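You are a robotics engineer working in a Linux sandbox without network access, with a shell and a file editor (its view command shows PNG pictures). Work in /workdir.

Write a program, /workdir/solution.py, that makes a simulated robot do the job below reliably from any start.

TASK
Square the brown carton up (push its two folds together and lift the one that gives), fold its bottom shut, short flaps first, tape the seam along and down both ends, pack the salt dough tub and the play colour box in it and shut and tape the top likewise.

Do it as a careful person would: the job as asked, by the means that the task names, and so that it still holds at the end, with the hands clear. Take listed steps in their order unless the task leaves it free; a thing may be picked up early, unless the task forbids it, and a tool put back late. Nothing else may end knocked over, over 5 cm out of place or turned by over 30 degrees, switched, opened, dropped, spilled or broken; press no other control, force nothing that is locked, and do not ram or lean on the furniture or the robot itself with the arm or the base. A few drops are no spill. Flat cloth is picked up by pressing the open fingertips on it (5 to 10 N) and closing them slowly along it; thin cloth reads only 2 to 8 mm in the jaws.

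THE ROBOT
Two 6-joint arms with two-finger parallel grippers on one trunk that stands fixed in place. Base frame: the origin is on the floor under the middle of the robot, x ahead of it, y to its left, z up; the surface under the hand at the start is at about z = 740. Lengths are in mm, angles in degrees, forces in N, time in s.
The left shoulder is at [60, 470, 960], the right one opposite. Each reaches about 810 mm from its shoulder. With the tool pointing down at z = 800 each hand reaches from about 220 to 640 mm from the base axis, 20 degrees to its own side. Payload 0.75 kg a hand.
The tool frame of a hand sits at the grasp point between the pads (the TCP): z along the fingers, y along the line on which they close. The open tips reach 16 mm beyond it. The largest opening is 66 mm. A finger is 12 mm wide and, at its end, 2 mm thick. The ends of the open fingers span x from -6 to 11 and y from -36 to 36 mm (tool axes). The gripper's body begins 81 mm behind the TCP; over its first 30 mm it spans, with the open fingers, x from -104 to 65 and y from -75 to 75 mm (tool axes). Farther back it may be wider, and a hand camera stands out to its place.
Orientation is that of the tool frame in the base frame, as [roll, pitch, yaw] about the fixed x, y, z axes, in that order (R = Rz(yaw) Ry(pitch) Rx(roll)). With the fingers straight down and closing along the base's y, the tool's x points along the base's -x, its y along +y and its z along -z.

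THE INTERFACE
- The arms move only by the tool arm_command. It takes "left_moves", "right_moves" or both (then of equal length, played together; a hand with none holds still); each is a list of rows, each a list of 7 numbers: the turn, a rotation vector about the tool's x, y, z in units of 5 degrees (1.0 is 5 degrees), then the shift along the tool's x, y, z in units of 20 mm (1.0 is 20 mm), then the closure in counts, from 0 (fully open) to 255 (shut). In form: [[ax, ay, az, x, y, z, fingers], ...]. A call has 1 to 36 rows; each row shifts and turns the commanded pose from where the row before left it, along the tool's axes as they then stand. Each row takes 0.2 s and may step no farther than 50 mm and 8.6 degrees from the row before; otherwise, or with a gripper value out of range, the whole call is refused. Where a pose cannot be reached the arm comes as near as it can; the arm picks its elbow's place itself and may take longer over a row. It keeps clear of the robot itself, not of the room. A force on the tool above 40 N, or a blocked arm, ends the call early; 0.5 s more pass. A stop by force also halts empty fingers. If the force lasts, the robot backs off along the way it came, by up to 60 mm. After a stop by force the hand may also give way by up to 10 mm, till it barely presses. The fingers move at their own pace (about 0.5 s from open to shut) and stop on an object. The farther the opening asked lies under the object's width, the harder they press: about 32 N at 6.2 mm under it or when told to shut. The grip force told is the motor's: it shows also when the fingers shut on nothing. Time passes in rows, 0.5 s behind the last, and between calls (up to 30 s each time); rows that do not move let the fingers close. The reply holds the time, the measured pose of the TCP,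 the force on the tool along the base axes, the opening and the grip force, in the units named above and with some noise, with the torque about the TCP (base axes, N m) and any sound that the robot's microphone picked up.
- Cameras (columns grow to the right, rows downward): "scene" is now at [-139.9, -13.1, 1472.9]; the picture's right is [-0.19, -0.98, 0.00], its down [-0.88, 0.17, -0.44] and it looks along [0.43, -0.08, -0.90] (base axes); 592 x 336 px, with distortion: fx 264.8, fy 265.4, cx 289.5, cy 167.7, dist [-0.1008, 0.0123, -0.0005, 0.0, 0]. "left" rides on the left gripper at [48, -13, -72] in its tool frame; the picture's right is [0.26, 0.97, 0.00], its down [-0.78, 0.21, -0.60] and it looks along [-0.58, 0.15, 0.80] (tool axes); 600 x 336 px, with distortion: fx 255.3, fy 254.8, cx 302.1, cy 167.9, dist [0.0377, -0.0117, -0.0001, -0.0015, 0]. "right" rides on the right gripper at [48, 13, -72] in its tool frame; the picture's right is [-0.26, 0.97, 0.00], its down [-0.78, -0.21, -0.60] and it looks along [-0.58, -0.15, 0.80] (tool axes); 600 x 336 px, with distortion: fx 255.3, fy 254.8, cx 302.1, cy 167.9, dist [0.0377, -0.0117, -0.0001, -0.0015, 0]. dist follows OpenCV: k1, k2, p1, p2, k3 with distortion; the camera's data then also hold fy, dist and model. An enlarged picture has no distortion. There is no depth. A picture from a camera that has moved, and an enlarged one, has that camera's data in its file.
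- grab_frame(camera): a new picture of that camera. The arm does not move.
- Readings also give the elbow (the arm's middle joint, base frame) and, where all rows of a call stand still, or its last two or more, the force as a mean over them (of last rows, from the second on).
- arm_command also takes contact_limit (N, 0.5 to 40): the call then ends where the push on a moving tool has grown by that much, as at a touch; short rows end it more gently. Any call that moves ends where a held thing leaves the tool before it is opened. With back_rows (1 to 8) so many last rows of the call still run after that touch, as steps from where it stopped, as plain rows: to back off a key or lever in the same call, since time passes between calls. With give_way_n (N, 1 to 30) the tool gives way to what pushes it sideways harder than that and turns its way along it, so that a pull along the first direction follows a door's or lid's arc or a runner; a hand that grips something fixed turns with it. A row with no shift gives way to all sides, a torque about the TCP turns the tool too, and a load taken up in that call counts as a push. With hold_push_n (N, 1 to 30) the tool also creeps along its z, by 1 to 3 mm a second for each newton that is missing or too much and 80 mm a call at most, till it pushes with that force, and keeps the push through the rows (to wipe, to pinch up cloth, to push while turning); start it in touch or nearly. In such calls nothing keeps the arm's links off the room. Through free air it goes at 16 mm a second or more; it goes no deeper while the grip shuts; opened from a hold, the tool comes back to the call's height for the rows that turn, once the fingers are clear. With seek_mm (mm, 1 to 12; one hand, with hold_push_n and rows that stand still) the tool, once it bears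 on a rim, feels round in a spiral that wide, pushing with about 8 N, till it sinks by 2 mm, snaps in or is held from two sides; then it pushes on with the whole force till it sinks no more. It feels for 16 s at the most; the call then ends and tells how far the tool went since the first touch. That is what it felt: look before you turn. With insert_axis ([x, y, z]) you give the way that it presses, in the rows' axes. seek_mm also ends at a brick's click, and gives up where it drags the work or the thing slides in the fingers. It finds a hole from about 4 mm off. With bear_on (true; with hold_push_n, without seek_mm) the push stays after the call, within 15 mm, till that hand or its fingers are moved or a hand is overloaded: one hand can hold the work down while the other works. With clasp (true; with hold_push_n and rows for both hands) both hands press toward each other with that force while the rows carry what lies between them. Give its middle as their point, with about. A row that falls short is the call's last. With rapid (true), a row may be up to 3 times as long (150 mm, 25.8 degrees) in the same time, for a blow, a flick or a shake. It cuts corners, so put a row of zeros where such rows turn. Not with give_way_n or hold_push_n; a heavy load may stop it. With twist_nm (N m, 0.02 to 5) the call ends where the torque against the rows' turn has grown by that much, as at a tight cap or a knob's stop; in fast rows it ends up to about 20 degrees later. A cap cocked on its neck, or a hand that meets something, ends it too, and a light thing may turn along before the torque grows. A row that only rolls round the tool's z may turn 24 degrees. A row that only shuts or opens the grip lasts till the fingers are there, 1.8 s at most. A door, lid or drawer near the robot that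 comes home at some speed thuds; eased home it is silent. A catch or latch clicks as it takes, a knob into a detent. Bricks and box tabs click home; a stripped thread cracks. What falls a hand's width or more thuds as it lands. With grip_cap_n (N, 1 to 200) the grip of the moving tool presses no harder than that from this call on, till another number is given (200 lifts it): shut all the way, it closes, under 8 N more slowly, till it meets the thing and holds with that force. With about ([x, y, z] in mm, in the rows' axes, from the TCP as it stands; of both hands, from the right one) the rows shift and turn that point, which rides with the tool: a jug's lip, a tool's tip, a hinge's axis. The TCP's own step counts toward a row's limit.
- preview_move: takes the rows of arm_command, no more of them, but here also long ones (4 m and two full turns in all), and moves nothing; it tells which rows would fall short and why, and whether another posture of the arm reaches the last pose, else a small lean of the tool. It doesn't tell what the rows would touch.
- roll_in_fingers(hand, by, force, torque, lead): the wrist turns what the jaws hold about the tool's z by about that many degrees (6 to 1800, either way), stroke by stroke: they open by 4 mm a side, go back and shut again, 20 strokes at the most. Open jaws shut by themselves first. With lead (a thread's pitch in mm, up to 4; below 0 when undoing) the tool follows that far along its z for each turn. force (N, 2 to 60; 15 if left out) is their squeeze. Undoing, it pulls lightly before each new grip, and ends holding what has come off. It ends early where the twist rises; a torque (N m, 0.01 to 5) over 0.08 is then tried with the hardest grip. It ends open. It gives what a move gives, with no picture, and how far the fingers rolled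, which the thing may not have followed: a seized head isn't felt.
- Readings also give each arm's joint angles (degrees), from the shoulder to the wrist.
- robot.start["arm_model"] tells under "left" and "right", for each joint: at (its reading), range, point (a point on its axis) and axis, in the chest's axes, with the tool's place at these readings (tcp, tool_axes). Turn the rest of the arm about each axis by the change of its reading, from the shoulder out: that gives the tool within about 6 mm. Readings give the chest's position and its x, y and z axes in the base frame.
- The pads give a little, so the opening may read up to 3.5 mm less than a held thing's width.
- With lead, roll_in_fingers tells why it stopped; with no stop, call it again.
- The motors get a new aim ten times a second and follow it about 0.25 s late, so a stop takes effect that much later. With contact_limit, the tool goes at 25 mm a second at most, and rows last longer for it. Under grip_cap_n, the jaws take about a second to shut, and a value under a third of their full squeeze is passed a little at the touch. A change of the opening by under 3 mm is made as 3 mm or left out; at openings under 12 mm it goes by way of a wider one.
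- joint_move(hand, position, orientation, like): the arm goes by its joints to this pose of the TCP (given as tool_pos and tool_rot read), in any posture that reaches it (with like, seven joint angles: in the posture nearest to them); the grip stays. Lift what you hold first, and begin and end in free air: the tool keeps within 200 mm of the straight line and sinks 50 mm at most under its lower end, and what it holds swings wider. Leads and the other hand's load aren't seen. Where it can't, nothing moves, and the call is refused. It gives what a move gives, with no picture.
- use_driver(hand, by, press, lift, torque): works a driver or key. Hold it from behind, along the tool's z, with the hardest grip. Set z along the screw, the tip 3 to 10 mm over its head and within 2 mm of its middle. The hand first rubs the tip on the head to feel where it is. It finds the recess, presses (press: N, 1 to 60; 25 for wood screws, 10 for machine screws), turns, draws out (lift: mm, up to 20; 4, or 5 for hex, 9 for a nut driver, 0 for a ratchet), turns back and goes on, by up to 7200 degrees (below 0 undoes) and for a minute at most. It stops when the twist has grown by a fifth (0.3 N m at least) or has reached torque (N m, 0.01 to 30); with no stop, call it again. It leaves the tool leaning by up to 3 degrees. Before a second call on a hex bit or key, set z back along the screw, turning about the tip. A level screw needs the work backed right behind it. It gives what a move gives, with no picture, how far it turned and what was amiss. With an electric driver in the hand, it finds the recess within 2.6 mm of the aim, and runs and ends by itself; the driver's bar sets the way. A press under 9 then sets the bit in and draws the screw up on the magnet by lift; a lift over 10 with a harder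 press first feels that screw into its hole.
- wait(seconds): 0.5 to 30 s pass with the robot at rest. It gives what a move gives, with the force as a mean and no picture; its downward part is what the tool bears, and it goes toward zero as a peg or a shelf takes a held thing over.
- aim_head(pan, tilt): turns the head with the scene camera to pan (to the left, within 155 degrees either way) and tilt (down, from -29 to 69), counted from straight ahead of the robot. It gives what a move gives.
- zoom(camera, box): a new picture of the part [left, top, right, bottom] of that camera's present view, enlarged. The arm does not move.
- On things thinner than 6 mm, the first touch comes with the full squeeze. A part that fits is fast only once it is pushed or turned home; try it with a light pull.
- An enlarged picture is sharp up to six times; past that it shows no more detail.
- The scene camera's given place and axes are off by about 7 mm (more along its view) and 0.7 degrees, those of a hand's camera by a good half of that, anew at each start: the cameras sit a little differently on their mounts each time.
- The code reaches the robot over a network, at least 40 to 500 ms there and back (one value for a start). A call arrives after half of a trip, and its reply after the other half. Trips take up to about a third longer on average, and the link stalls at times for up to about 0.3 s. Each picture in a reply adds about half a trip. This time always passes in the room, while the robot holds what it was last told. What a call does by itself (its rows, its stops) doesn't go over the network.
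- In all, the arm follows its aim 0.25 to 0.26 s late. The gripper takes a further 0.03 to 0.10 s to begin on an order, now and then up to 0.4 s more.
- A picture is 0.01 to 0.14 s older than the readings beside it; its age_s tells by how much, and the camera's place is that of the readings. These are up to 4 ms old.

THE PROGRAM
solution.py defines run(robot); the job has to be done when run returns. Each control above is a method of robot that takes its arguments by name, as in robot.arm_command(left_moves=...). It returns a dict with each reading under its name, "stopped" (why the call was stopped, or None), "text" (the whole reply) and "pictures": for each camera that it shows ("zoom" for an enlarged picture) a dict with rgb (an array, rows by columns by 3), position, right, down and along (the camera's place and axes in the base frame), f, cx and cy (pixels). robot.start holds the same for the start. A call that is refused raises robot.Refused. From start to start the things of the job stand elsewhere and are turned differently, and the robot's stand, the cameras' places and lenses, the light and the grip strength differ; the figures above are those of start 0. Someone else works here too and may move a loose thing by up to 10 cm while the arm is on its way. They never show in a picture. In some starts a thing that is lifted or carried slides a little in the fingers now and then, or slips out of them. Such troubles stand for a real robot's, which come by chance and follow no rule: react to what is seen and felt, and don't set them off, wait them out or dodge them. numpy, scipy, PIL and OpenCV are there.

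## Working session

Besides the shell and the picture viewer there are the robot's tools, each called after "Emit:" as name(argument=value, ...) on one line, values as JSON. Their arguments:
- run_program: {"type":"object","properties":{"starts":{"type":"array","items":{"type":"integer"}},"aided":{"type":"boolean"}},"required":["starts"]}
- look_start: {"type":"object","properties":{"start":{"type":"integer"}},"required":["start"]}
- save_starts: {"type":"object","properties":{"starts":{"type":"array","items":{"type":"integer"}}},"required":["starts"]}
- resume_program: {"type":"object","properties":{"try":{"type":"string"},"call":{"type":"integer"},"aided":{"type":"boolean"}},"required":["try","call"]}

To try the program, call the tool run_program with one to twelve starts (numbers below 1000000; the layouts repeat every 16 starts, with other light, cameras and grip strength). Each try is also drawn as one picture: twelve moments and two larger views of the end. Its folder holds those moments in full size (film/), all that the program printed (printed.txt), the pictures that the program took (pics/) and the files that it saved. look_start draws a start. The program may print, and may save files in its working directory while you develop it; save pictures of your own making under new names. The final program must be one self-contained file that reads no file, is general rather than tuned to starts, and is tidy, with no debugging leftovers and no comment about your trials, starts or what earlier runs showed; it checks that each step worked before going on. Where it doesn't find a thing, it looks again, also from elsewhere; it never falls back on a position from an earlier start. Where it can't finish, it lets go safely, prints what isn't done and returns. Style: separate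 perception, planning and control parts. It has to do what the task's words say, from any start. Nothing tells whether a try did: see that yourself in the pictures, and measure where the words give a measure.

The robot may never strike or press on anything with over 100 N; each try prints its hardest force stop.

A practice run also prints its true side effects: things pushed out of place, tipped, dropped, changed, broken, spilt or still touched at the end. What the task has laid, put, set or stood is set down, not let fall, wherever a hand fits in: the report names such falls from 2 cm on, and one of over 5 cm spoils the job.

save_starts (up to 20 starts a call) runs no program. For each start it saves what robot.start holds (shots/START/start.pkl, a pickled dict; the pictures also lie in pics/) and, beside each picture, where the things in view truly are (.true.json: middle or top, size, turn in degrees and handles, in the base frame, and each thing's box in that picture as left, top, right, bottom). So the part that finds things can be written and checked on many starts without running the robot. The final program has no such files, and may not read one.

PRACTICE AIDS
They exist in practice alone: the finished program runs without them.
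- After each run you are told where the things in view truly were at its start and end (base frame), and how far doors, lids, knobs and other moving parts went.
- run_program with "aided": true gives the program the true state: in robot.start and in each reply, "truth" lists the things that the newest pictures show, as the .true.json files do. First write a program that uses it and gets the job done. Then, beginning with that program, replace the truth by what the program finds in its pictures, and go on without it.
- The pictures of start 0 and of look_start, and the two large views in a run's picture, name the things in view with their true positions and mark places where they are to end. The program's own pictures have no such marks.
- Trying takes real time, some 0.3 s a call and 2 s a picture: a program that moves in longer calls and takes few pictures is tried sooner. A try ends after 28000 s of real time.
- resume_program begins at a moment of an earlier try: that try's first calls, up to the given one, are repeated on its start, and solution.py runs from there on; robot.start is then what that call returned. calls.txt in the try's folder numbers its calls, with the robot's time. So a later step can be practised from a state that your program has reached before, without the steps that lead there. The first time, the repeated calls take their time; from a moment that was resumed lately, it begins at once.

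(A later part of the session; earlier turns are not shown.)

View /workdir/view/m.png

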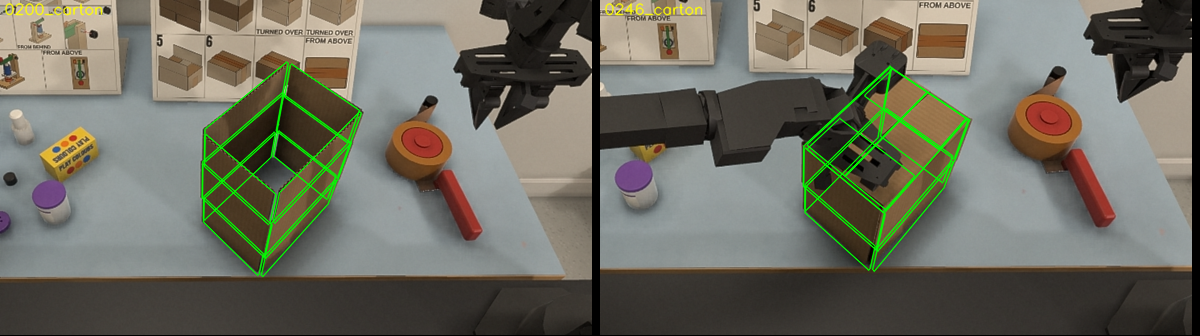

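```bash
cd /workdir; wc -l src/*.py dev/*.py; cat src/a_base.py src/d_things.py
```

```text
   170 src/a_base.py
   188 src/b_control.py
   140 src/c_calibration.py
    79 src/d_things.py
   258 src/e_sight.py
   224 src/g_plan.py
   361 src/h_job.py
    12 src/z_run.py
    22 dev/base0.py
    41 dev/cal_eval.py
    18 dev/cal_eval2.py
    31 dev/calib_run.py
    68 dev/chk.py
     5 dev/clasp.py
    15 dev/col2.py
    25 dev/colours.py
   102 dev/ctl0.py
    23 dev/cur.py
    77 dev/dbg.py
    90 dev/dbg2.py
     5 dev/ed.py
    25 dev/fit2.py
    31 dev/fit3.py
    18 dev/fit_gun.py
    17 dev/fitcal.py
    15 dev/fitk.py
    22 dev/fric.py
    36 dev/hooks.py
    23 dev/kin.py
     9 dev/lay.py
    16 dev/mont.py
     8 dev/off2.py
    21 dev/offline.py
    37 dev/pick_views.py
    22 dev/plan1.py
    24 dev/plan2.py
    18 dev/rect.py
     8 dev/safe.py
    11 dev/tape2.py
    14 dev/tape_head.py
    17 dev/test_cal.py
    34 dev/test_cal2.py
    26 dev/test_cal3.py
    26 dev/test_find.py
    23 dev/views_run.py
  2455 total
"""Square up a flat carton, shut and tape its bottom, pack it, shut and tape its top."""
from copy import copy
from itertools import combinations, product

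import cv2
import numpy as np
from scipy.optimize import least_squares, minimize
from scipy.sparse import coo_matrix
from scipy.sparse.csgraph import connected_components
from scipy.spatial.transform import Rotation

# ======================================================================== geometry

X, Y, Z = np.eye(3)
HANDS = ('left', 'right')


class Failed(Exception):
    """A step did not work and cannot be made good."""


def vec(*values):
    return np.array(values, float)


def unit(v):
    v = np.asarray(v, float)
    return v / np.linalg.norm(v)


def sind(a):
    return np.sin(np.radians(a))


def cosd(a):
    return np.cos(np.radians(a))


def wrap(angle, period=360.0):
    return (angle + period / 2) % period - period / 2


def turn(rotvec):
    """Rotation matrix of a rotation vector given in degrees."""
    return Rotation.from_rotvec(np.radians(np.asarray(rotvec, float))).as_matrix()


def rotvec(R):
    return np.degrees(Rotation.from_matrix(R).as_rotvec())


def frame(z, y):
    """Orientation whose z axis is z and whose y axis is as near to y as can be."""
    z = unit(z)
    y = unit(np.asarray(y, float) - z * np.dot(y, z))
    return np.column_stack([np.cross(y, z), y, z])


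class Pose:
    """A rigid placement: position p in mm and orientation R."""

    def __init__(self, p=(0, 0, 0), R=np.eye(3)):
        self.p, self.R = np.array(p, float), np.array(R, float)

    def __call__(self, *local):
        return self.p + self.R @ np.ravel(local)

    def __mul__(self, other):
        return Pose(self(other.p), self.R @ other.R)

    def __add__(self, shift):
        return Pose(self.p + np.asarray(shift, float), self.R)

    def __sub__(self, shift):
        return self + -np.asarray(shift, float)

    def inverse(self):
        return Pose(-self.R.T @ self.p, self.R.T)

    def turned(self, rotation, centre):
        R = turn(rotation)
        return Pose(centre + R @ (self.p - centre), R @ self.R)

    def toward(self, other, share):
        return Pose(self.p + (other.p - self.p) * share,
                    self.R @ turn(rotvec(self.R.T @ other.R) * share))


DOWN = frame(-Z, Y)
TIP, OUTER, INNER = vec(0, 0, 16), vec(0, -33, 16), vec(8, 33, 16)


def at(point, R, local=TIP):
    """The tool pose that puts a point of the tool at a point of the room."""
    return Pose(np.asarray(point, float) - R @ np.asarray(local, float), R)


# ======================================================================== arm model

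SHOULDER = {'left': vec(60, 470, 960), 'right': vec(60, -470, 960)}
UPPER_ARM, FOREARM, HAND, ELBOW_BEND = 305.9, 300.0, 199.7, 11.23
MIRROR = {'left': vec(-1, 1, 1, -1, 1, -1), 'right': np.ones(6)}
JOINT_LOW = vec(-175, -104, 2, -175, -105, -175)
JOINT_HIGH = vec(175, 70, 178, 175, 126, 175)
STIFFNESS = vec(85, 300, 250, 200, 200, 15) * np.pi / 180
PLAY_FIXED, PLAY_PER_LEVER = vec(0.32, 0.19, 0.55, 0.2, 0.15, 0.36), vec(0, 1.55, 0, 0, 0, 0)
SAG_PER_LEVER = vec(0, 3.05, 2.0, 4.8, 2.0, 0)
MASS_SHARES = np.array([[0, 0.35, 0, 0, 0, 0], [0, 0.25, 0.5, 0, 0, 0], [0, 0.4, 0.5, 1, 1, 0]])


def about_z(a):
    c, s = cosd(a), sind(a)
    return np.array([[c, -s, 0], [s, c, 0], [0, 0, 1]])


def about_y(a):
    c, s = cosd(a), sind(a)
    return np.array([[c, 0, s], [0, 1, 0], [-s, 0, c]])


def forward(hand, q):
    """Tool pose, joint axes and a point on each axis at the joint angles q."""
    waist = about_z(q[0])
    upper = waist @ about_y(q[1])
    fore = upper @ about_y(q[2])
    rolled = fore @ about_z(q[3])
    pitched = rolled @ about_y(q[4])
    tool = pitched @ about_z(q[5])
    base = SHOULDER[hand]
    elbow = base + upper @ vec(sind(ELBOW_BEND), 0, cosd(ELBOW_BEND)) * UPPER_ARM
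    wrist = elbow + fore[:, 2] * FOREARM
    axes = np.array([Z, waist[:, 1], waist[:, 1], fore[:, 2], rolled[:, 1], tool[:, 2]])
    return Pose(wrist + tool[:, 2] * HAND, tool), axes, np.array([base, base, elbow, wrist, wrist, wrist])


def inverse(hand, pose, near=None):
    """Joint angles for a tool pose, in the wrist posture nearest to near; None if out of reach."""
    w = pose.p - pose.R[:, 2] * HAND - SHOULDER[hand]
    cos_elbow = (w @ w - UPPER_ARM ** 2 - FOREARM ** 2) / (2 * UPPER_ARM * FOREARM)
    if abs(cos_elbow) > 1:
        return None
    elbow = np.degrees(np.arccos(cos_elbow))
    waist = np.degrees(np.arctan2(w[1], w[0]))
    shoulder = np.degrees(np.arctan2(np.hypot(w[0], w[1]), w[2])
                          - np.arctan2(FOREARM * sind(elbow), UPPER_ARM + FOREARM * cosd(elbow))) - ELBOW_BEND
    M = (about_z(waist) @ about_y(shoulder + elbow + ELBOW_BEND)).T @ pose.R
    roll, pitch, spin = np.degrees([np.arctan2(M[1, 2], M[0, 2]), np.arccos(np.clip(M[2, 2], -1, 1)),
                                    np.arctan2(M[2, 1], -M[2, 0])])
    q = vec(waist, shoulder, elbow + ELBOW_BEND, roll, pitch, spin)
    if near is None:
        return q
    flipped = vec(*q[:3], wrap(roll + 180), -pitch, wrap(spin + 180))
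    return min((q, flipped), key=lambda c: np.abs(wrap(c - near)).sum())


def joint_margin(hand, pose, near=None):
    """Degrees left to the nearest joint limit or to the stretched elbow; below zero if out of reach."""
    q = inverse(hand, pose, near)
    if q is None:
        return -99.0
    return min((q - JOINT_LOW).min(), (JOINT_HIGH - q).min(), q[2] - ELBOW_BEND - 8)


def yielding(hand, q, push):
    """How far each joint trails its command: by load when the tool exerts push, and by friction."""
    pose, axes, points = forward(hand, q)
    moment = lambda place, force: np.einsum('ij,ij->i', axes, np.cross((place - points) / 1000, force))
    masses = points[2], points[3], points[3] + pose.R[:, 2] * 100
    lever = sum(share * moment(place, -Z) for share, place in zip(MASS_SHARES, masses))
    return moment(pose.p, push) / STIFFNESS - SAG_PER_LEVER * lever, PLAY_FIXED + PLAY_PER_LEVER * np.abs(lever)


# ======================================================================== the things' shapes

TABLE = 740.0
LENGTH, WIDTH, HEIGHT, FLAP, BOARD = 200.0, 140.0, 96.0, 70.0, 3.5
LONG_CREASE, SHORT_CREASE = 380.0, 260.0
TUB_RADIUS, TUB_HEIGHT, BOX_SIZE = 28.0, 63.0, vec(95, 45, 50)
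ROLLER, ROLLER_RADIUS = vec(137.5, -54.5, 0), 12.0


def block(low, high):
    return np.array([[x, y, z] for x in (low[0], high[0]) for y in (low[1], high[1]) for z in (low[2], high[2])], float)


def cylinder(x, y, radius, low, high):
    return np.array([[x + radius * cosd(a), y + radius * sind(a), z] for a in range(0, 360, 15) for z in (low, high)])


def placed(pose, solids):
    return [solid @ pose.R.T + pose.p for solid in solids]


def upright(x, y, yaw=0.0, z=TABLE):
    return Pose((x, y, z), about_z(yaw))


def heading(pose):
    return np.degrees(np.arctan2(pose.R[1, 0], pose.R[0, 0]))


class Thing:
    """A thing that lies on the table: its body, and the coloured parts that it is known by."""

    def __init__(self, name, body, colours, marks, anchor, symmetry, zone, printed=False):
        self.name, self.body, self.colours, self.marks = name, body, colours, marks or body
        self.anchor, self.symmetry, self.zone, self.printed = vec(*anchor), symmetry, zone, printed


TUB = Thing('salt dough tub', [cylinder(0, 0, TUB_RADIUS, 0, TUB_HEIGHT)], ['purple'],
            [cylinder(0, 0, TUB_RADIUS, TUB_HEIGHT - 9, TUB_HEIGHT)], (0, 0, 60), None, 'left')
BOX = Thing('play colour box', [block(BOX_SIZE * (-0.5, -0.5, 0), BOX_SIZE * (0.5, 0.5, 1))], ['yellow'],
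            None, (0, 0, 28), 180, 'left', printed=True)
FLAT_CARTON = Thing('brown carton', [block((-118, -240, 3), (118, 100, 9))], ['card'], None, (0, -70, 6), 180, 'middle')
GUN_MIDDLE = 29.0
GUN_RED = [block((-154, -28, -16), (-32, -8, 16)), cylinder(30, 7.5, 35.5, 25, 28)]
GUN_ROLL = [cylinder(30, 7.5, 52, -24, 26)]
GUN_NOSE = [block((76, -67, -29), (150, -30, 25))]
GUN = Thing('tape gun', placed(Pose(GUN_MIDDLE * Z), GUN_RED + GUN_ROLL + GUN_NOSE), ['red'],
            placed(Pose(GUN_MIDDLE * Z), GUN_RED), (-93, -18, 33), 360, 'right')


def lying_tube(angle):
    """The carton on its front wall, its side walls raised by angle, in the flat carton's frame."""
    up, out = vec(0, -cosd(angle), sind(angle)), vec(0, sind(angle), cosd(angle)) * BOARD
    left, right = vec(0, LENGTH / 2, BOARD), vec(0, -LENGTH / 2, BOARD)
    section = [left - BOARD * Z, left + out, right - BOARD * Z, right - out]
    section += [point + WIDTH * up for point in (left + BOARD * Z, left + out, right + BOARD * Z, right - out)]
    return [np.array([point + x * X for point in section for x in (-HEIGHT / 2 - FLAP, HEIGHT / 2 + FLAP)])]


OPEN_END, SHUT_END = (0, 0), (90, 90)


def carton_parts(upper, lower, skew=0.0):
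    """The standing carton's walls and flaps about its middle; upper and lower are the short and the long flaps' angles."""
    parts = []
    for yaw in (0, 90, 180, 270):
        long = yaw % 180 > 0
        out, half, crease = (WIDTH / 2, LENGTH / 2, HEIGHT / 2 + 1) if long else (LENGTH / 2, WIDTH / 2, HEIGHT / 2 - 3)
        side = [block((out, -half - 1, -crease), (out + BOARD, half + 1, crease))]
        for end, angles in ((1, upper), (-1, lower)):
            flap = block((0, 3 - half, 0), (BOARD, half - 3, FLAP)) @ about_y(-angles[long]).T
            side.append((flap + (out, 0, crease)) * (1, 1, end))
        parts += [part @ about_z(yaw).T for part in side]
    return [part + np.outer(part[:, 1], X) * sind(skew) for part in parts]


LID, RIM = HEIGHT / 2 + 3, HEIGHT / 2 + 1 + FLAP
```

```bash
cd /workdir; cat src/b_control.py src/h_job.py src/z_run.py
```

```text
# ======================================================================== control

OPEN, SHUT = 0, 255
RESTING_FORCE, SINKING_FORCE = vec(0, 0, -1.7), 4.5


def closure(opening):
    return int(SHUT * (1 - opening / 66))


class Arm:
    """What the program knows of one arm: its aim, its command and the play in its joints."""

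    def __init__(self, hand, reading):
        self.hand, self.zero = hand, np.zeros(6)
        self.read(reading)
        self.closure, self.push = OPEN if self.opening > 60 else SHUT, np.zeros(3)
        self.rebase()

    def read(self, reading):
        get = lambda name: np.array(reading[f'{self.hand}_{name}'], float)
        told = Pose(get('tool_pos'), Rotation.from_euler('xyz', get('tool_rot'), degrees=True).as_matrix())
        self.force, self.opening = get('wrist_force'), float(get('opening'))
        self.q = get('joint angles')[[0, 1, 3, 4, 5, 6]] * MIRROR[self.hand] + self.zero
        self.pose = forward(self.hand, self.q)[0] * self.told(self.q).inverse() * told

    def told(self, q):
        """The pose that the motors tell, and must be told, when the joints truly stand at q."""
        return forward(self.hand, q - self.zero)[0]

    def felt_command(self):
        """Where the command must stand, to judge by the measured pose and the motors' force."""
        q = self.measured_joints()
        return self.told(q + yielding(self.hand, q, RESTING_FORCE - self.force)[0])

    def measured_joints(self):
        q = inverse(self.hand, self.pose, self.q)
        return self.q if q is None else q

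    def rebase(self, command=None):
        """Aim at the measured pose, after the robot has set its command by itself."""
        self.aim, self.q_aim, self.trim = self.pose, self.measured_joints(), np.zeros(6)
        self.command, self.unsure = command or self.felt_command(), command is None
        lead, friction = yielding(self.hand, self.q_aim, self.push)
        q = inverse(self.hand, self.command, self.q_aim)
        self.play = np.zeros(6) if q is None else np.clip(wrap(q + self.zero - self.q_aim - lead) / friction, -1, 1)

    def row_to(self, aim):
        """One row that brings the tool to aim, allowing for load and friction in the joints."""
        q = inverse(self.hand, aim, self.q_aim)
        if q is None:
            raise Failed(f'the {self.hand} hand cannot reach {aim.p.round()}')
        self.play = np.clip(self.play + wrap(q - self.q_aim) / 0.15, -1, 1)
        self.aim, self.q_aim = aim, q
        lead, friction = yielding(self.hand, q, self.push)
        return self.row(self.told(q + lead + friction * self.play + self.trim))

    def row(self, command):
        """The row that takes the command there, or as far that way as a row may go."""
        step = self.command.inverse() * command
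        shift, spin = step.p, rotvec(step.R)
        shift = shift * min(1, 49.5 / max(np.linalg.norm(shift), 1e-9))
        spin = spin * min(1, 8.5 / max(np.linalg.norm(spin), 1e-9))
        self.command = self.command * Pose(shift, turn(spin))
        return [*map(float, spin / 5), *map(float, shift / 20), int(self.closure)]

    def point(self, local=TIP):
        return self.pose(local)


class Rig:
    """The robot's two arms and its cameras."""

    def __init__(self, robot):
        self.robot = robot
        self.arms = {hand: Arm(hand, robot.start) for hand in HANDS}
        self.left, self.right = self.arms['left'], self.arms['right']
        self.reply = self.readings = robot.start

    def call(self, name, **arguments):
        self.reply = getattr(self.robot, name)(**arguments)
        if 'left_tool_pos' in self.reply:
            self.readings = self.reply
            for arm in self.arms.values():
                arm.read(self.reply)
        return self.reply

    def set_zeros(self, calibration):
        for hand, arm in self.arms.items():
            arm.zero = calibration.joints(hand)
            arm.read(self.readings)
            arm.rebase(arm.command)

    def swing(self, arm, pose):
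        """Go to a pose by the joints, through free air."""
        q = inverse(arm.hand, pose)
        if q is None:
            raise Failed(f'the {arm.hand} hand cannot reach {pose.p.round()}')
        command = arm.told(q + yielding(arm.hand, q, arm.push)[0])
        self.call('joint_move', hand=arm.hand, position=command.p.tolist(),
                  orientation=Rotation.from_matrix(command.R).as_euler('xyz', degrees=True).tolist(),
                  like=np.insert(q * MIRROR[arm.hand], 2, 0).tolist())
        arm.rebase(None if self.reply['stopped'] else command)

    def move(self, paths, step=30.0, spin=6.0, ease=True, **options):
        """Lead one arm or both through lists of poses, in step with each other. True unless stopped."""
        paths = {arm: [path] if isinstance(path, Pose) else list(path) for arm, path in paths.items()}
        legs = max(len(path) for path in paths.values())
        last = {arm: arm.aim for arm in paths}
        moments = []
        for leg in range(legs):
            goal = {arm: path[min(leg, len(path) - 1)] for arm, path in paths.items()}
            length = max(max(np.linalg.norm(goal[arm].p - last[arm].p) / step,
                             np.linalg.norm(rotvec(last[arm].R.T @ goal[arm].R)) / spin) for arm in paths)
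            count = max(1, int(np.ceil(length - 1e-6)))
            shares = list(np.arange(1, count + 1) / count)
            if ease and leg == legs - 1 and length * step / count > 12:
                shares.insert(-1, 1 - 0.2 / count)
            moments += [{arm: last[arm].toward(goal[arm], share) for arm in paths} for share in shares]
            last = goal
        return all(self.play(moments[i:i + 36], **options) for i in range(0, len(moments), 36))

    def travel(self, goals, **options):
        """Go straight to far poses, each wrist turning the way round that its joints allow."""
        paths = {}
        for arm, goal in goals.items():
            q = inverse(arm.hand, goal)
            if q is None:
                raise Failed(f'the {arm.hand} hand cannot reach {goal.p.round()}')
            paths[arm] = [at(arm.aim(TIP) + (goal(TIP) - arm.aim(TIP)) * share,
                             forward(arm.hand, arm.q_aim + (q - arm.q_aim) * share)[0].R) for share in (1 / 3, 2 / 3, 1)]
        return self.move(paths, **options)

    def play(self, moments, **options):
        """Send one call's worth of aims. True unless the call ended early or fell short."""
        rows = {f'{arm.hand}_moves': [arm.row_to(moment[arm]) for moment in moments] for arm in moments[0]}
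        reply = self.call('arm_command', **rows, **options)
        short = [arm for arm in moments[0] if f'{arm.hand} hand out of reach' in reply['text']]
        for arm in self.arms.values() if reply['stopped'] and "row's line" not in reply['stopped'] else ():
            arm.rebase()
        for arm in moments[0] if reply['stopped'] else short:
            arm.rebase()
        return not reply['stopped'] and not short

    def resync(self, arm):
        """In free air, tell the arm its command anew if a stop has left that uncertain."""
        if arm.unsure:
            self.swing(arm, arm.aim)

    def settle(self, *arms, within=1.5, tries=3):
        """Trim the joints till the tool rests where it is aimed."""
        for _ in range(tries):
            off = [arm for arm in arms if np.linalg.norm(arm.point() - arm.aim(TIP)) > within]
            if not off:
                break
            for arm in off:
                error = wrap(arm.q_aim - arm.measured_joints())
                wrong = np.abs(error) > 0.07
                back = wrong & (error * arm.play < 0)
                arm.trim += np.where(wrong, error, 0)
                arm.play = np.where(back, np.sign(error) * 0.7, arm.play)
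            self.play([{arm: arm.aim for arm in off}])

    def grip(self, arm, closure, **options):
        arm.closure = closure
        self.call('arm_command', **{f'{arm.hand}_moves': [[0, 0, 0, 0, 0, 0, int(closure)]]}, **options)
        return arm.opening

    def press(self, arm, push):
        """Stand still and exert this force."""
        arm.push = np.array(push, float)
        return self.move({arm: [arm.aim, arm.aim]})

    def touch(self, arm, depth, force=3.5):
        """Sink straight down, by depth at the most, till the tool meets something. True if it did."""
        friction_to_come = max(0.0, SINKING_FORCE - arm.push[2] - arm.force[2])
        rows = [arm.row(arm.command - 4 * Z) for _ in range(int(np.ceil(depth / 4)))]
        stopped = self.call('arm_command', **{f'{arm.hand}_moves': rows}, contact_limit=force + friction_to_come)['stopped']
        if not stopped:
            arm.rebase(arm.command)
        elif "row's line" in stopped:
            arm.rebase(arm.command + (arm.felt_command().p - arm.command.p) * Z)
        else:
            arm.rebase()
        arm.unsure = True
        return bool(stopped)


# ======================================================================== the job

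GRIP_FORCE = 20
WIDTHS = {TUB: 53.0, BOX: 44.0, GUN: 21.0}


class Job:
    """The steps of the job, each with its check."""

    def __init__(self, robot):
        self.rig = Rig(robot)
        self.left, self.right = self.rig.left, self.rig.right
        self.eyes = Eyes(self.rig)
        self.places, self.carton, self.floor = {}, None, {self.left: 0.0, self.right: 0.0}

    # ---- getting to know the room

    def calibrate(self):
        """Take pictures from many sides, to learn where the hands and the cameras truly are."""
        rig, eyes = self.rig, self.eyes
        for arm in (self.left, self.right):
            rig.swing(arm, posture(arm.hand, ASIDE))
        rig.call('aim_head', pan=0, tilt=52)
        shots = [eyes.shot('scene', (x, y, x + 210, y + 119)) for x, y in ((190, 60), (190, 140), (60, 80), (320, 90))]
        for shift in (0, 6):
            for arm in (self.left, self.right):
                for q in VIEWPOINTS:
                    rig.swing(arm, posture(arm.hand, q - vec(shift, shift, 0, 0, 0, 0)))
                    shots.append(eyes.shot(arm.hand))
                rig.swing(arm, posture(arm.hand, ASIDE))
            if eyes.calibrate(shots):
                return rig.set_zeros(eyes.calibration)
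        raise Failed('the cameras show too little to place the hands by')

    def survey(self):
        for thing in (FLAT_CARTON, GUN, TUB, BOX):
            self.find(thing)
        self.map = self.eyes.table_map(self.places)
        self.eyes.note_backdrop(self.map)
        self.stations = Stations(self.room(*self.places), self.places[GUN])
        for arm in (self.left, self.right):
            self.rig.swing(arm, REST[arm.hand])

    def room(self, *without):
        return Room(self.map, {thing: place for thing, place in self.places.items() if thing not in without})

    def find(self, thing):
        """Find a thing on the table: from the head, and failing that from the hands."""
        place = self.eyes.find(thing, near=self.places.get(thing))
        for arm, q in product((self.left, self.right), VIEWPOINTS[[4, 5]]):
            if place is None and arm.opening > 60:
                back = arm.aim
                self.rig.swing(arm, posture(arm.hand, q))
                place = self.eyes.find(thing, arm.hand) or self.eyes.find(thing)
                self.rig.swing(arm, back)
        if place is None:
            raise Failed(f'the {thing.name} is not to be seen')
        self.places[thing] = place
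        return place

    def rest(self, *arms):
        """Raise these hands and take them out of the head's sight of the work."""
        for arm in arms:
            arm.push = np.zeros(3)
        self.rig.move({arm: arm.aim + max(0, 900 - arm.aim(TIP)[2]) * Z for arm in arms})
        self.rig.travel({arm: REST[arm.hand] for arm in arms})
        for arm in arms:
            self.rig.resync(arm)

    # ---- taking and setting down the tub and the box

    def pick(self, arm, thing, tilts):
        """Grip the tub or the box where it stands. Gives the grip's tilt, or None if the fingers found nothing."""
        rig, place = self.rig, self.places[thing]
        arm.closure = OPEN
        for _ in range(4):
            ease, tilt, grip = best_grip(self.room(thing, FLAT_CARTON), arm.hand, thing, place, tilts)
            if ease < 0:
                return None
            rig.travel({arm: grip + HOVER + 30 * grip.R[:, 0]})
            seen = self.eyes.find(thing, arm.hand, place) or self.find(thing)
            moved, place = np.linalg.norm(seen.p - place.p), seen
            self.places[thing] = place
            if moved < 15:
                break
        grip = min((pose for _, pose in grips(thing, place, [tilt])), key=lambda pose: np.linalg.norm(pose.R - grip.R))
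        rig.move({arm: [grip + HOVER, grip + 45 * Z]})
        if rig.move({arm: grip}, step=5, contact_limit=20):
            rig.settle(arm)
            if abs(rig.grip(arm, SHUT, grip_cap_n=GRIP_FORCE) - WIDTHS[thing]) < 6:
                return tilt
        self.let_go(arm)
        return None

    def holds(self, arm, thing):
        return abs(arm.opening - WIDTHS[thing]) < 8

    def let_go(self, arm, rise=HOVER):
        arm.push = np.zeros(3)
        self.rig.grip(arm, OPEN, grip_cap_n=200)
        self.rig.move({arm: arm.aim + rise})

    def set_down(self, arm, pose):
        """Lower what the hand holds till it stands."""
        self.rig.move({arm: pose + 14 * Z}, step=15)
        self.rig.settle(arm)
        self.rig.touch(arm, 22)

    def park(self, thing):
        """Stand the tub or the box where the left hand reaches it and the carton will not."""
        for slack in (0, 8, 12, 16, 20):
            place, room = self.find(thing), self.room(thing, FLAT_CARTON)
            ease, tilt, _ = best_grip(room, 'left', thing, place)
            upright_enough = abs(tilt) <= (20 if thing is TUB else 0)
            if ease > max(0, 5 - slack) and upright_enough and parking_margin(room, self.stations, thing, place) > 2 - slack:
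                return
            arm = self.left if ease > 0 else self.right
            tilt = self.pick(arm, thing, (0, 20, -20, 35))
            if tilt is not None:
                place, room = self.places[thing], self.room(thing)
                options = ((spot, best_grip(room, arm.hand, thing, spot, [tilt]))
                           for spot in spots(room, self.stations, thing, place, midway=arm is self.right))
                spot, (_, _, grip) = next((option for option in options if option[1][0] > 5), (place, (0, 0, arm.aim)))
                lift = carrying_height(self.room(thing, FLAT_CARTON), thing, place, spot) * Z
                if self.rig.move({arm: arm.aim + lift}, step=15) and self.rig.travel({arm: grip + lift}, step=20):
                    self.set_down(arm, grip)
                    self.places[thing] = spot
                elif self.holds(arm, thing):
                    self.rig.touch(arm, lift[2] + 10)
                self.let_go(arm)
            self.rest(arm)
        raise Failed(f'the {thing.name} cannot be moved out of the way')

    def make_room(self):
        self.park(TUB)
        self.park(BOX)

    # ---- squaring the carton up

    def slide_carton(self):
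        """Slide the flat carton, under the fingertips, to where both hands can work on it."""
        rig, goal = self.rig, self.stations.squaring
        for _ in range(5):
            place = self.find(FLAT_CARTON)
            if np.linalg.norm(place.p - goal.p) < 18 and abs(wrap(heading(place))) < 5:
                return
            room = self.room(FLAT_CARTON)
            route = sliding_route(room, place, goal)
            grips = {rig.arms[hand]: grip for hand, grip in sliding_grips(room, [place] + route).items()}
            for arm in grips:
                arm.closure = OPEN
            rig.travel({arm: place * grip + 120 * Z for arm, grip in grips.items()})
            rig.move({arm: place * grip + 15 * Z for arm, grip in grips.items()})
            if all(rig.touch(arm, 30) for arm in grips):
                grips = {arm: grip + (arm.aim.p - (place * grip).p) * Z for arm, grip in grips.items()}
                for pose in route:
                    for arm, grip in grips.items():
                        way = (pose * grip).p - arm.aim.p
                        arm.push = (way / max(np.linalg.norm(way), 5) * 4.5 - 11 * Z) / len(grips)
                    rig.move({arm: pose * grip for arm, grip in grips.items()}, step=8, spin=2, ease=False)
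            self.rest(*grips)
        raise Failed('the flat carton cannot be slid into reach of both hands')

    def lift_fold(self, place, angle, height):
        """Push the carton's two folds together and lift the right one. Gives the carton's place once its walls stand."""
        rig, left, right = self.rig, self.left, self.right
        left.closure, right.closure = SHUT, OPEN
        floor = {left: 0.0, right: 0.0}
        prop = lambda y, rise=0.0, angle=0.0: fold_prop(place, y, floor[left] + rise, angle)
        lifter = lambda angle, out=0.0, rise=0.0: fold_lifter(place, angle, height, out, floor[right] + rise)
        rig.travel({left: prop(125, 170), right: lifter(angle, 14, 170 - raised(angle)[2])})
        rig.move({left: prop(115, 22), right: lifter(angle, 14, 14)})
        for arm, point in [(left, TIP), (right, OUTER)][:2 if angle < 9 else 1]:
            rig.touch(arm, 40)
            floor[arm] = self.floor[arm] = arm.point(point)[2] - TABLE
        left.push = -3 * Z
        rig.move({left: [prop(115), prop(106)], right: [lifter(angle, 14), lifter(angle, 7)]}, step=8)
        rig.settle(right, within=0.7)
        rig.move({left: prop(LENGTH / 2), right: lifter(angle)}, step=8)

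        def squeeze(angle, share=1.0):
            way = unit(LENGTH * Y - raised(angle)) * share * np.interp(angle, (10, 20, 30, 45, 60), (25, 18, 11, 5, 2.5))
            left.push, right.push = place.R @ vec(0, -way[1], -3), place.R @ way

        def slack(angle):
            span = lambda one, other: np.linalg.norm(one(TIP) - other(OUTER))
            return span(left.pose, right.pose) - span(prop(LENGTH / 2), lifter(angle))

        for share in (0.25, 0.5, 0.75, 1):
            squeeze(angle, share)
            rig.move({left: [left.aim] * 2, right: [right.aim] * 2})
            if slack(angle) < -12:
                break
        first, path = slack(angle), [angle]
        place = place + place.R @ Y * (place.inverse()(left.point())[1] - LENGTH / 2 - 2)
        for step in (5, 8, 12, 20, 30, 45, 60, 75, 87):
            if not -16 < slack(path[-1]) < first + (6.5 if path[-1] <= 30 else 20):
                break
            if step > angle:
                path.append(step)
                squeeze(step)
                rig.move({left: prop(LENGTH / 2 + 2, angle=step), right: lifter(step)}, step=8, spin=3)
                log('  step', step, round(slack(step), 1), round(first, 1))
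        else:
            return place
        for step in path[-2::-1]:
            rig.move({right: lifter(step)}, step=8)
        for share in (0.6, 0.3, 0):
            squeeze(path[-1], share)
            rig.move({left: left.aim, right: right.aim})
        rig.move({left: left.aim + place.R @ vec(0, 25, 3), right: right.aim - place.R @ Y * 15}, step=10)
        rig.move({left: left.aim + place.R @ vec(0, 60, 150), right: right.aim + 120 * Z})
        return None

    def overbend(self, place, angle, furthest):
        """Lean the walls far past upright by a fingertip on top, so that they spring back to square."""
        rig, left, right = self.rig, self.left, self.right
        propped, right.closure = left.push.any(), OPEN
        top = lambda angle, rise: top_presser(place, angle, rise)
        if not propped:
            rig.travel({right: top(angle, 60)})
            rig.move({right: top(angle, 12)})
        right.push = place.R @ vec(0, 2, -4)
        rig.move({right: top(angle, -2)}, step=4, spin=2)
        rise = right.point(INNER)[2] - top(angle, 0)(INNER)[2]
        right.push = place.R @ vec(0, 2, -8)
        rig.move({right: [top(angle, rise)] * 2})
        if propped:
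            left.push = np.zeros(3)
            rig.move({left: left.aim + place.R @ vec(0, 35, 8), right: top(97, rise)}, step=6, spin=2)
            rig.move({left: left.aim + place.R @ vec(0, 110, 190)})
        for step in np.linspace(97, furthest, 6):
            right.push = place.R @ vec(0, np.interp(step, (90, 120), (2.5, 0)), -np.interp(step, (100, 140), (8, 4)))
            rig.move({right: top(step, rise)}, step=8, spin=3)
        rig.call('wait', seconds=6)
        right.push = np.zeros(3)
        rig.move({right: [top(step, rise + 0.15 * (furthest - step)) for step in np.linspace(furthest, 100, 4)[1:]]
                  + [top(95, 35)]}, step=10, spin=4)

    def square_up(self):
        furthest = 141
        for height in (6, 5, 7, 4, 6, 7.5, 3, 6):
            place, angle = self.eyes.tube(self.places[FLAT_CARTON])
            if place is None or angle < 9:
                self.slide_carton()
                place, angle = self.places[FLAT_CARTON], 2
            self.places[FLAT_CARTON] = place
            if abs(angle - 90) < 6:
                return
            if angle < 76:
                place, angle = self.lift_fold(place, angle, height), 87
            else:
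                furthest += 0.8 * (90 - angle)
            if place is not None:
                self.overbend(place, angle, furthest)
            self.rest(self.left, self.right)
        raise Failed('the carton does not stay square')

    def stand_up(self):
        """Take the lying carton by its upper bottom flap and stand it on its head at the taping station."""
        rig, arm, place = self.rig, self.right, self.places[FLAT_CARTON]
        goal = self.stations.taping + RIM * Z
        level = as_standing(place) * flap_pinch()
        grip = level.turned(place.R @ Y * 18, level(TIP))
        arm.closure = OPEN
        rig.swing(arm, grip - 60 * grip.R[:, 2] + 90 * Z)
        rig.move({arm: grip - 50 * grip.R[:, 2]})
        rig.settle(arm)
        rig.move({arm: grip}, step=10)
        rig.grip(arm, SHUT)
        rig.move({arm: [pose * flap_pinch() for pose in raising_route(place, goal)]}, step=12, spin=4)
        rig.settle(arm)
        rig.move({arm: goal * flap_pinch()}, step=4)
        rig.grip(arm, 150)
        rig.move({arm: arm.aim - 80 * arm.aim.R[:, 2]})
        self.rest(arm)
        self.carton = self.eyes.carton(goal, OPEN_END, OPEN_END)

    # ---- folding the flaps

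    def felt(self, arm):
        """The carton's place, at the height at which this hand has felt the table."""
        return self.carton + self.floor[arm] * Z

    def fold_short_flaps(self):
        """Fold both short flaps in: the far one till it stays, while the left hand goes on holding the near one."""
        rig, left, right, carton = self.rig, self.left, self.right, self.carton

        def near(angle, reach, force=0.0):
            point, way = short_flap(1, angle, reach, -WIDTH / 2 - BOARD + 19)
            left.push = carton.R @ way * force
            return at(self.felt(left)(point - 2 * way), leaning(carton, np.interp(angle, (0, 60), (35, 30)), 0, -Y))

        def far(angle, reach, force=0.0, across=-30, tilt=None, lean=0):
            point, way = short_flap(-1, angle, reach, across)
            right.push = carton.R @ way * force
            tilt = np.interp(angle, (0, 90), (40, 25)) if tilt is None else tilt
            return at(self.felt(right)(point), leaning(carton, -tilt, lean, X))

        left.closure, right.closure = closure(50), SHUT
        rig.travel({left: near(-35, 45) + 60 * Z, right: far(-35, 45) + 60 * Z})
        rig.move({left: near(-25, 45), right: far(-25, 45)})
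        rig.settle(left, right)
        for angle, reach in ((0, 45), (20, 44), (40, 42), (60, 39), (80, 36), (93, 34)):
            force = SHORT_CREASE / reach * min(1, 0.2 + angle / 20)
            rig.move({left: near(angle, reach, force), right: far(angle, reach, force)}, step=8)
        for angle, across, tilt, lean in ((115, -24, 15, 4), (135, -18, 7, 8), (152, -15, 3, 10)):
            rig.move({right: far(angle, 38, SHORT_CREASE / 38, across, tilt, lean)}, step=5, spin=4)
        rig.call('wait', seconds=6)
        rig.move({left: near(93, 34, 4), right: far(120, 38, 2, -15, 7, 8)}, step=8)
        rig.move({right: [far(75, 38, 0, -15, 7, 8), far(75, 38, 0, -15, 7, 8) + 90 * Z]})
        rig.settle(left)

    def fold_long_flaps(self):
        """Fold the long flaps over the short ones, and leave the open left hand holding both."""
        rig, left, right, carton = self.rig, self.left, self.right, self.carton

        def shut_finger(angle, reach, force=0.0):
            point, way = long_flap(1, angle, reach, 32)
            right.push = carton.R @ way * force
            return at(self.felt(right)(point), leaning(carton, -28, np.interp(angle, (0, 60), (15, 27)), Y))

        def outer_finger(angle, reach, force=0.0):
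            point, way = long_flap(-1, angle, reach, 66)
            left.push = carton.R @ way * force
            return at(self.felt(left)(point), leaning(carton, 30, 0, -Y), INNER * (0, 1, 1))

        rig.grip(left, closure(36))
        rig.travel({right: shut_finger(-25, 58) + 60 * Z})
        rig.move({right: shut_finger(-20, 58)})
        rig.settle(right)
        holding = left.push
        for angle, reach in ((0, 58), (15, 58), (30, 56), (45, 54), (60, 51), (75, 48), (90, 46)):
            goal = shut_finger(angle, reach, LONG_CREASE / reach * min(1, 0.15 + angle / 20))
            left.push = holding - right.push * (1, 1, 0)
            rig.move({right: goal, left: left.aim}, step=8)
        rig.press(right, -15 * Z)
        left.push = np.zeros(3)
        rig.grip(left, closure(50))
        left.closure = OPEN
        rig.move({left: [left.aim + 40 * Z, outer_finger(-10, 54)]}, step=12)
        for angle, reach in ((0, 54), (15, 53), (30, 51), (45, 48), (60, 44), (75, 40), (90, 37)):
            goal = outer_finger(angle, reach, LONG_CREASE / reach * min(1, 0.15 + angle / 20))
            right.push = -15 * Z - left.push * (1, 1, 0)
            rig.move({left: goal, right: right.aim}, step=8)
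        rig.press(left, -14 * Z)
        right.push = np.zeros(3)
        rig.move({right: right.aim + carton.R @ vec(-10, 20, 40)})
        rig.press(left, -20 * Z)
        self.rest(right)

    def fold_flaps(self):
        self.fold_short_flaps()
        self.fold_long_flaps()

    def steps(self):
        return [('look round', self.calibrate), ('find the things', self.survey), ('make room', self.make_room),
                ('slide the carton into reach', self.slide_carton), ('square the carton up', self.square_up),
                ('stand it on its head', self.stand_up), ('fold its bottom shut', self.fold_flaps)]


def run(robot):
    job = Job(robot)
    steps = job.steps()
    for done, (_, step) in enumerate(steps):
        try:
            step()
        except (Failed, robot.Refused) as trouble:
            print(f'Stopped: {trouble}. Not done: ' + '; '.join(name for name, _ in steps[done:]) + '.')
            return
    print('The carton is packed, and taped at the bottom and the top.')
```

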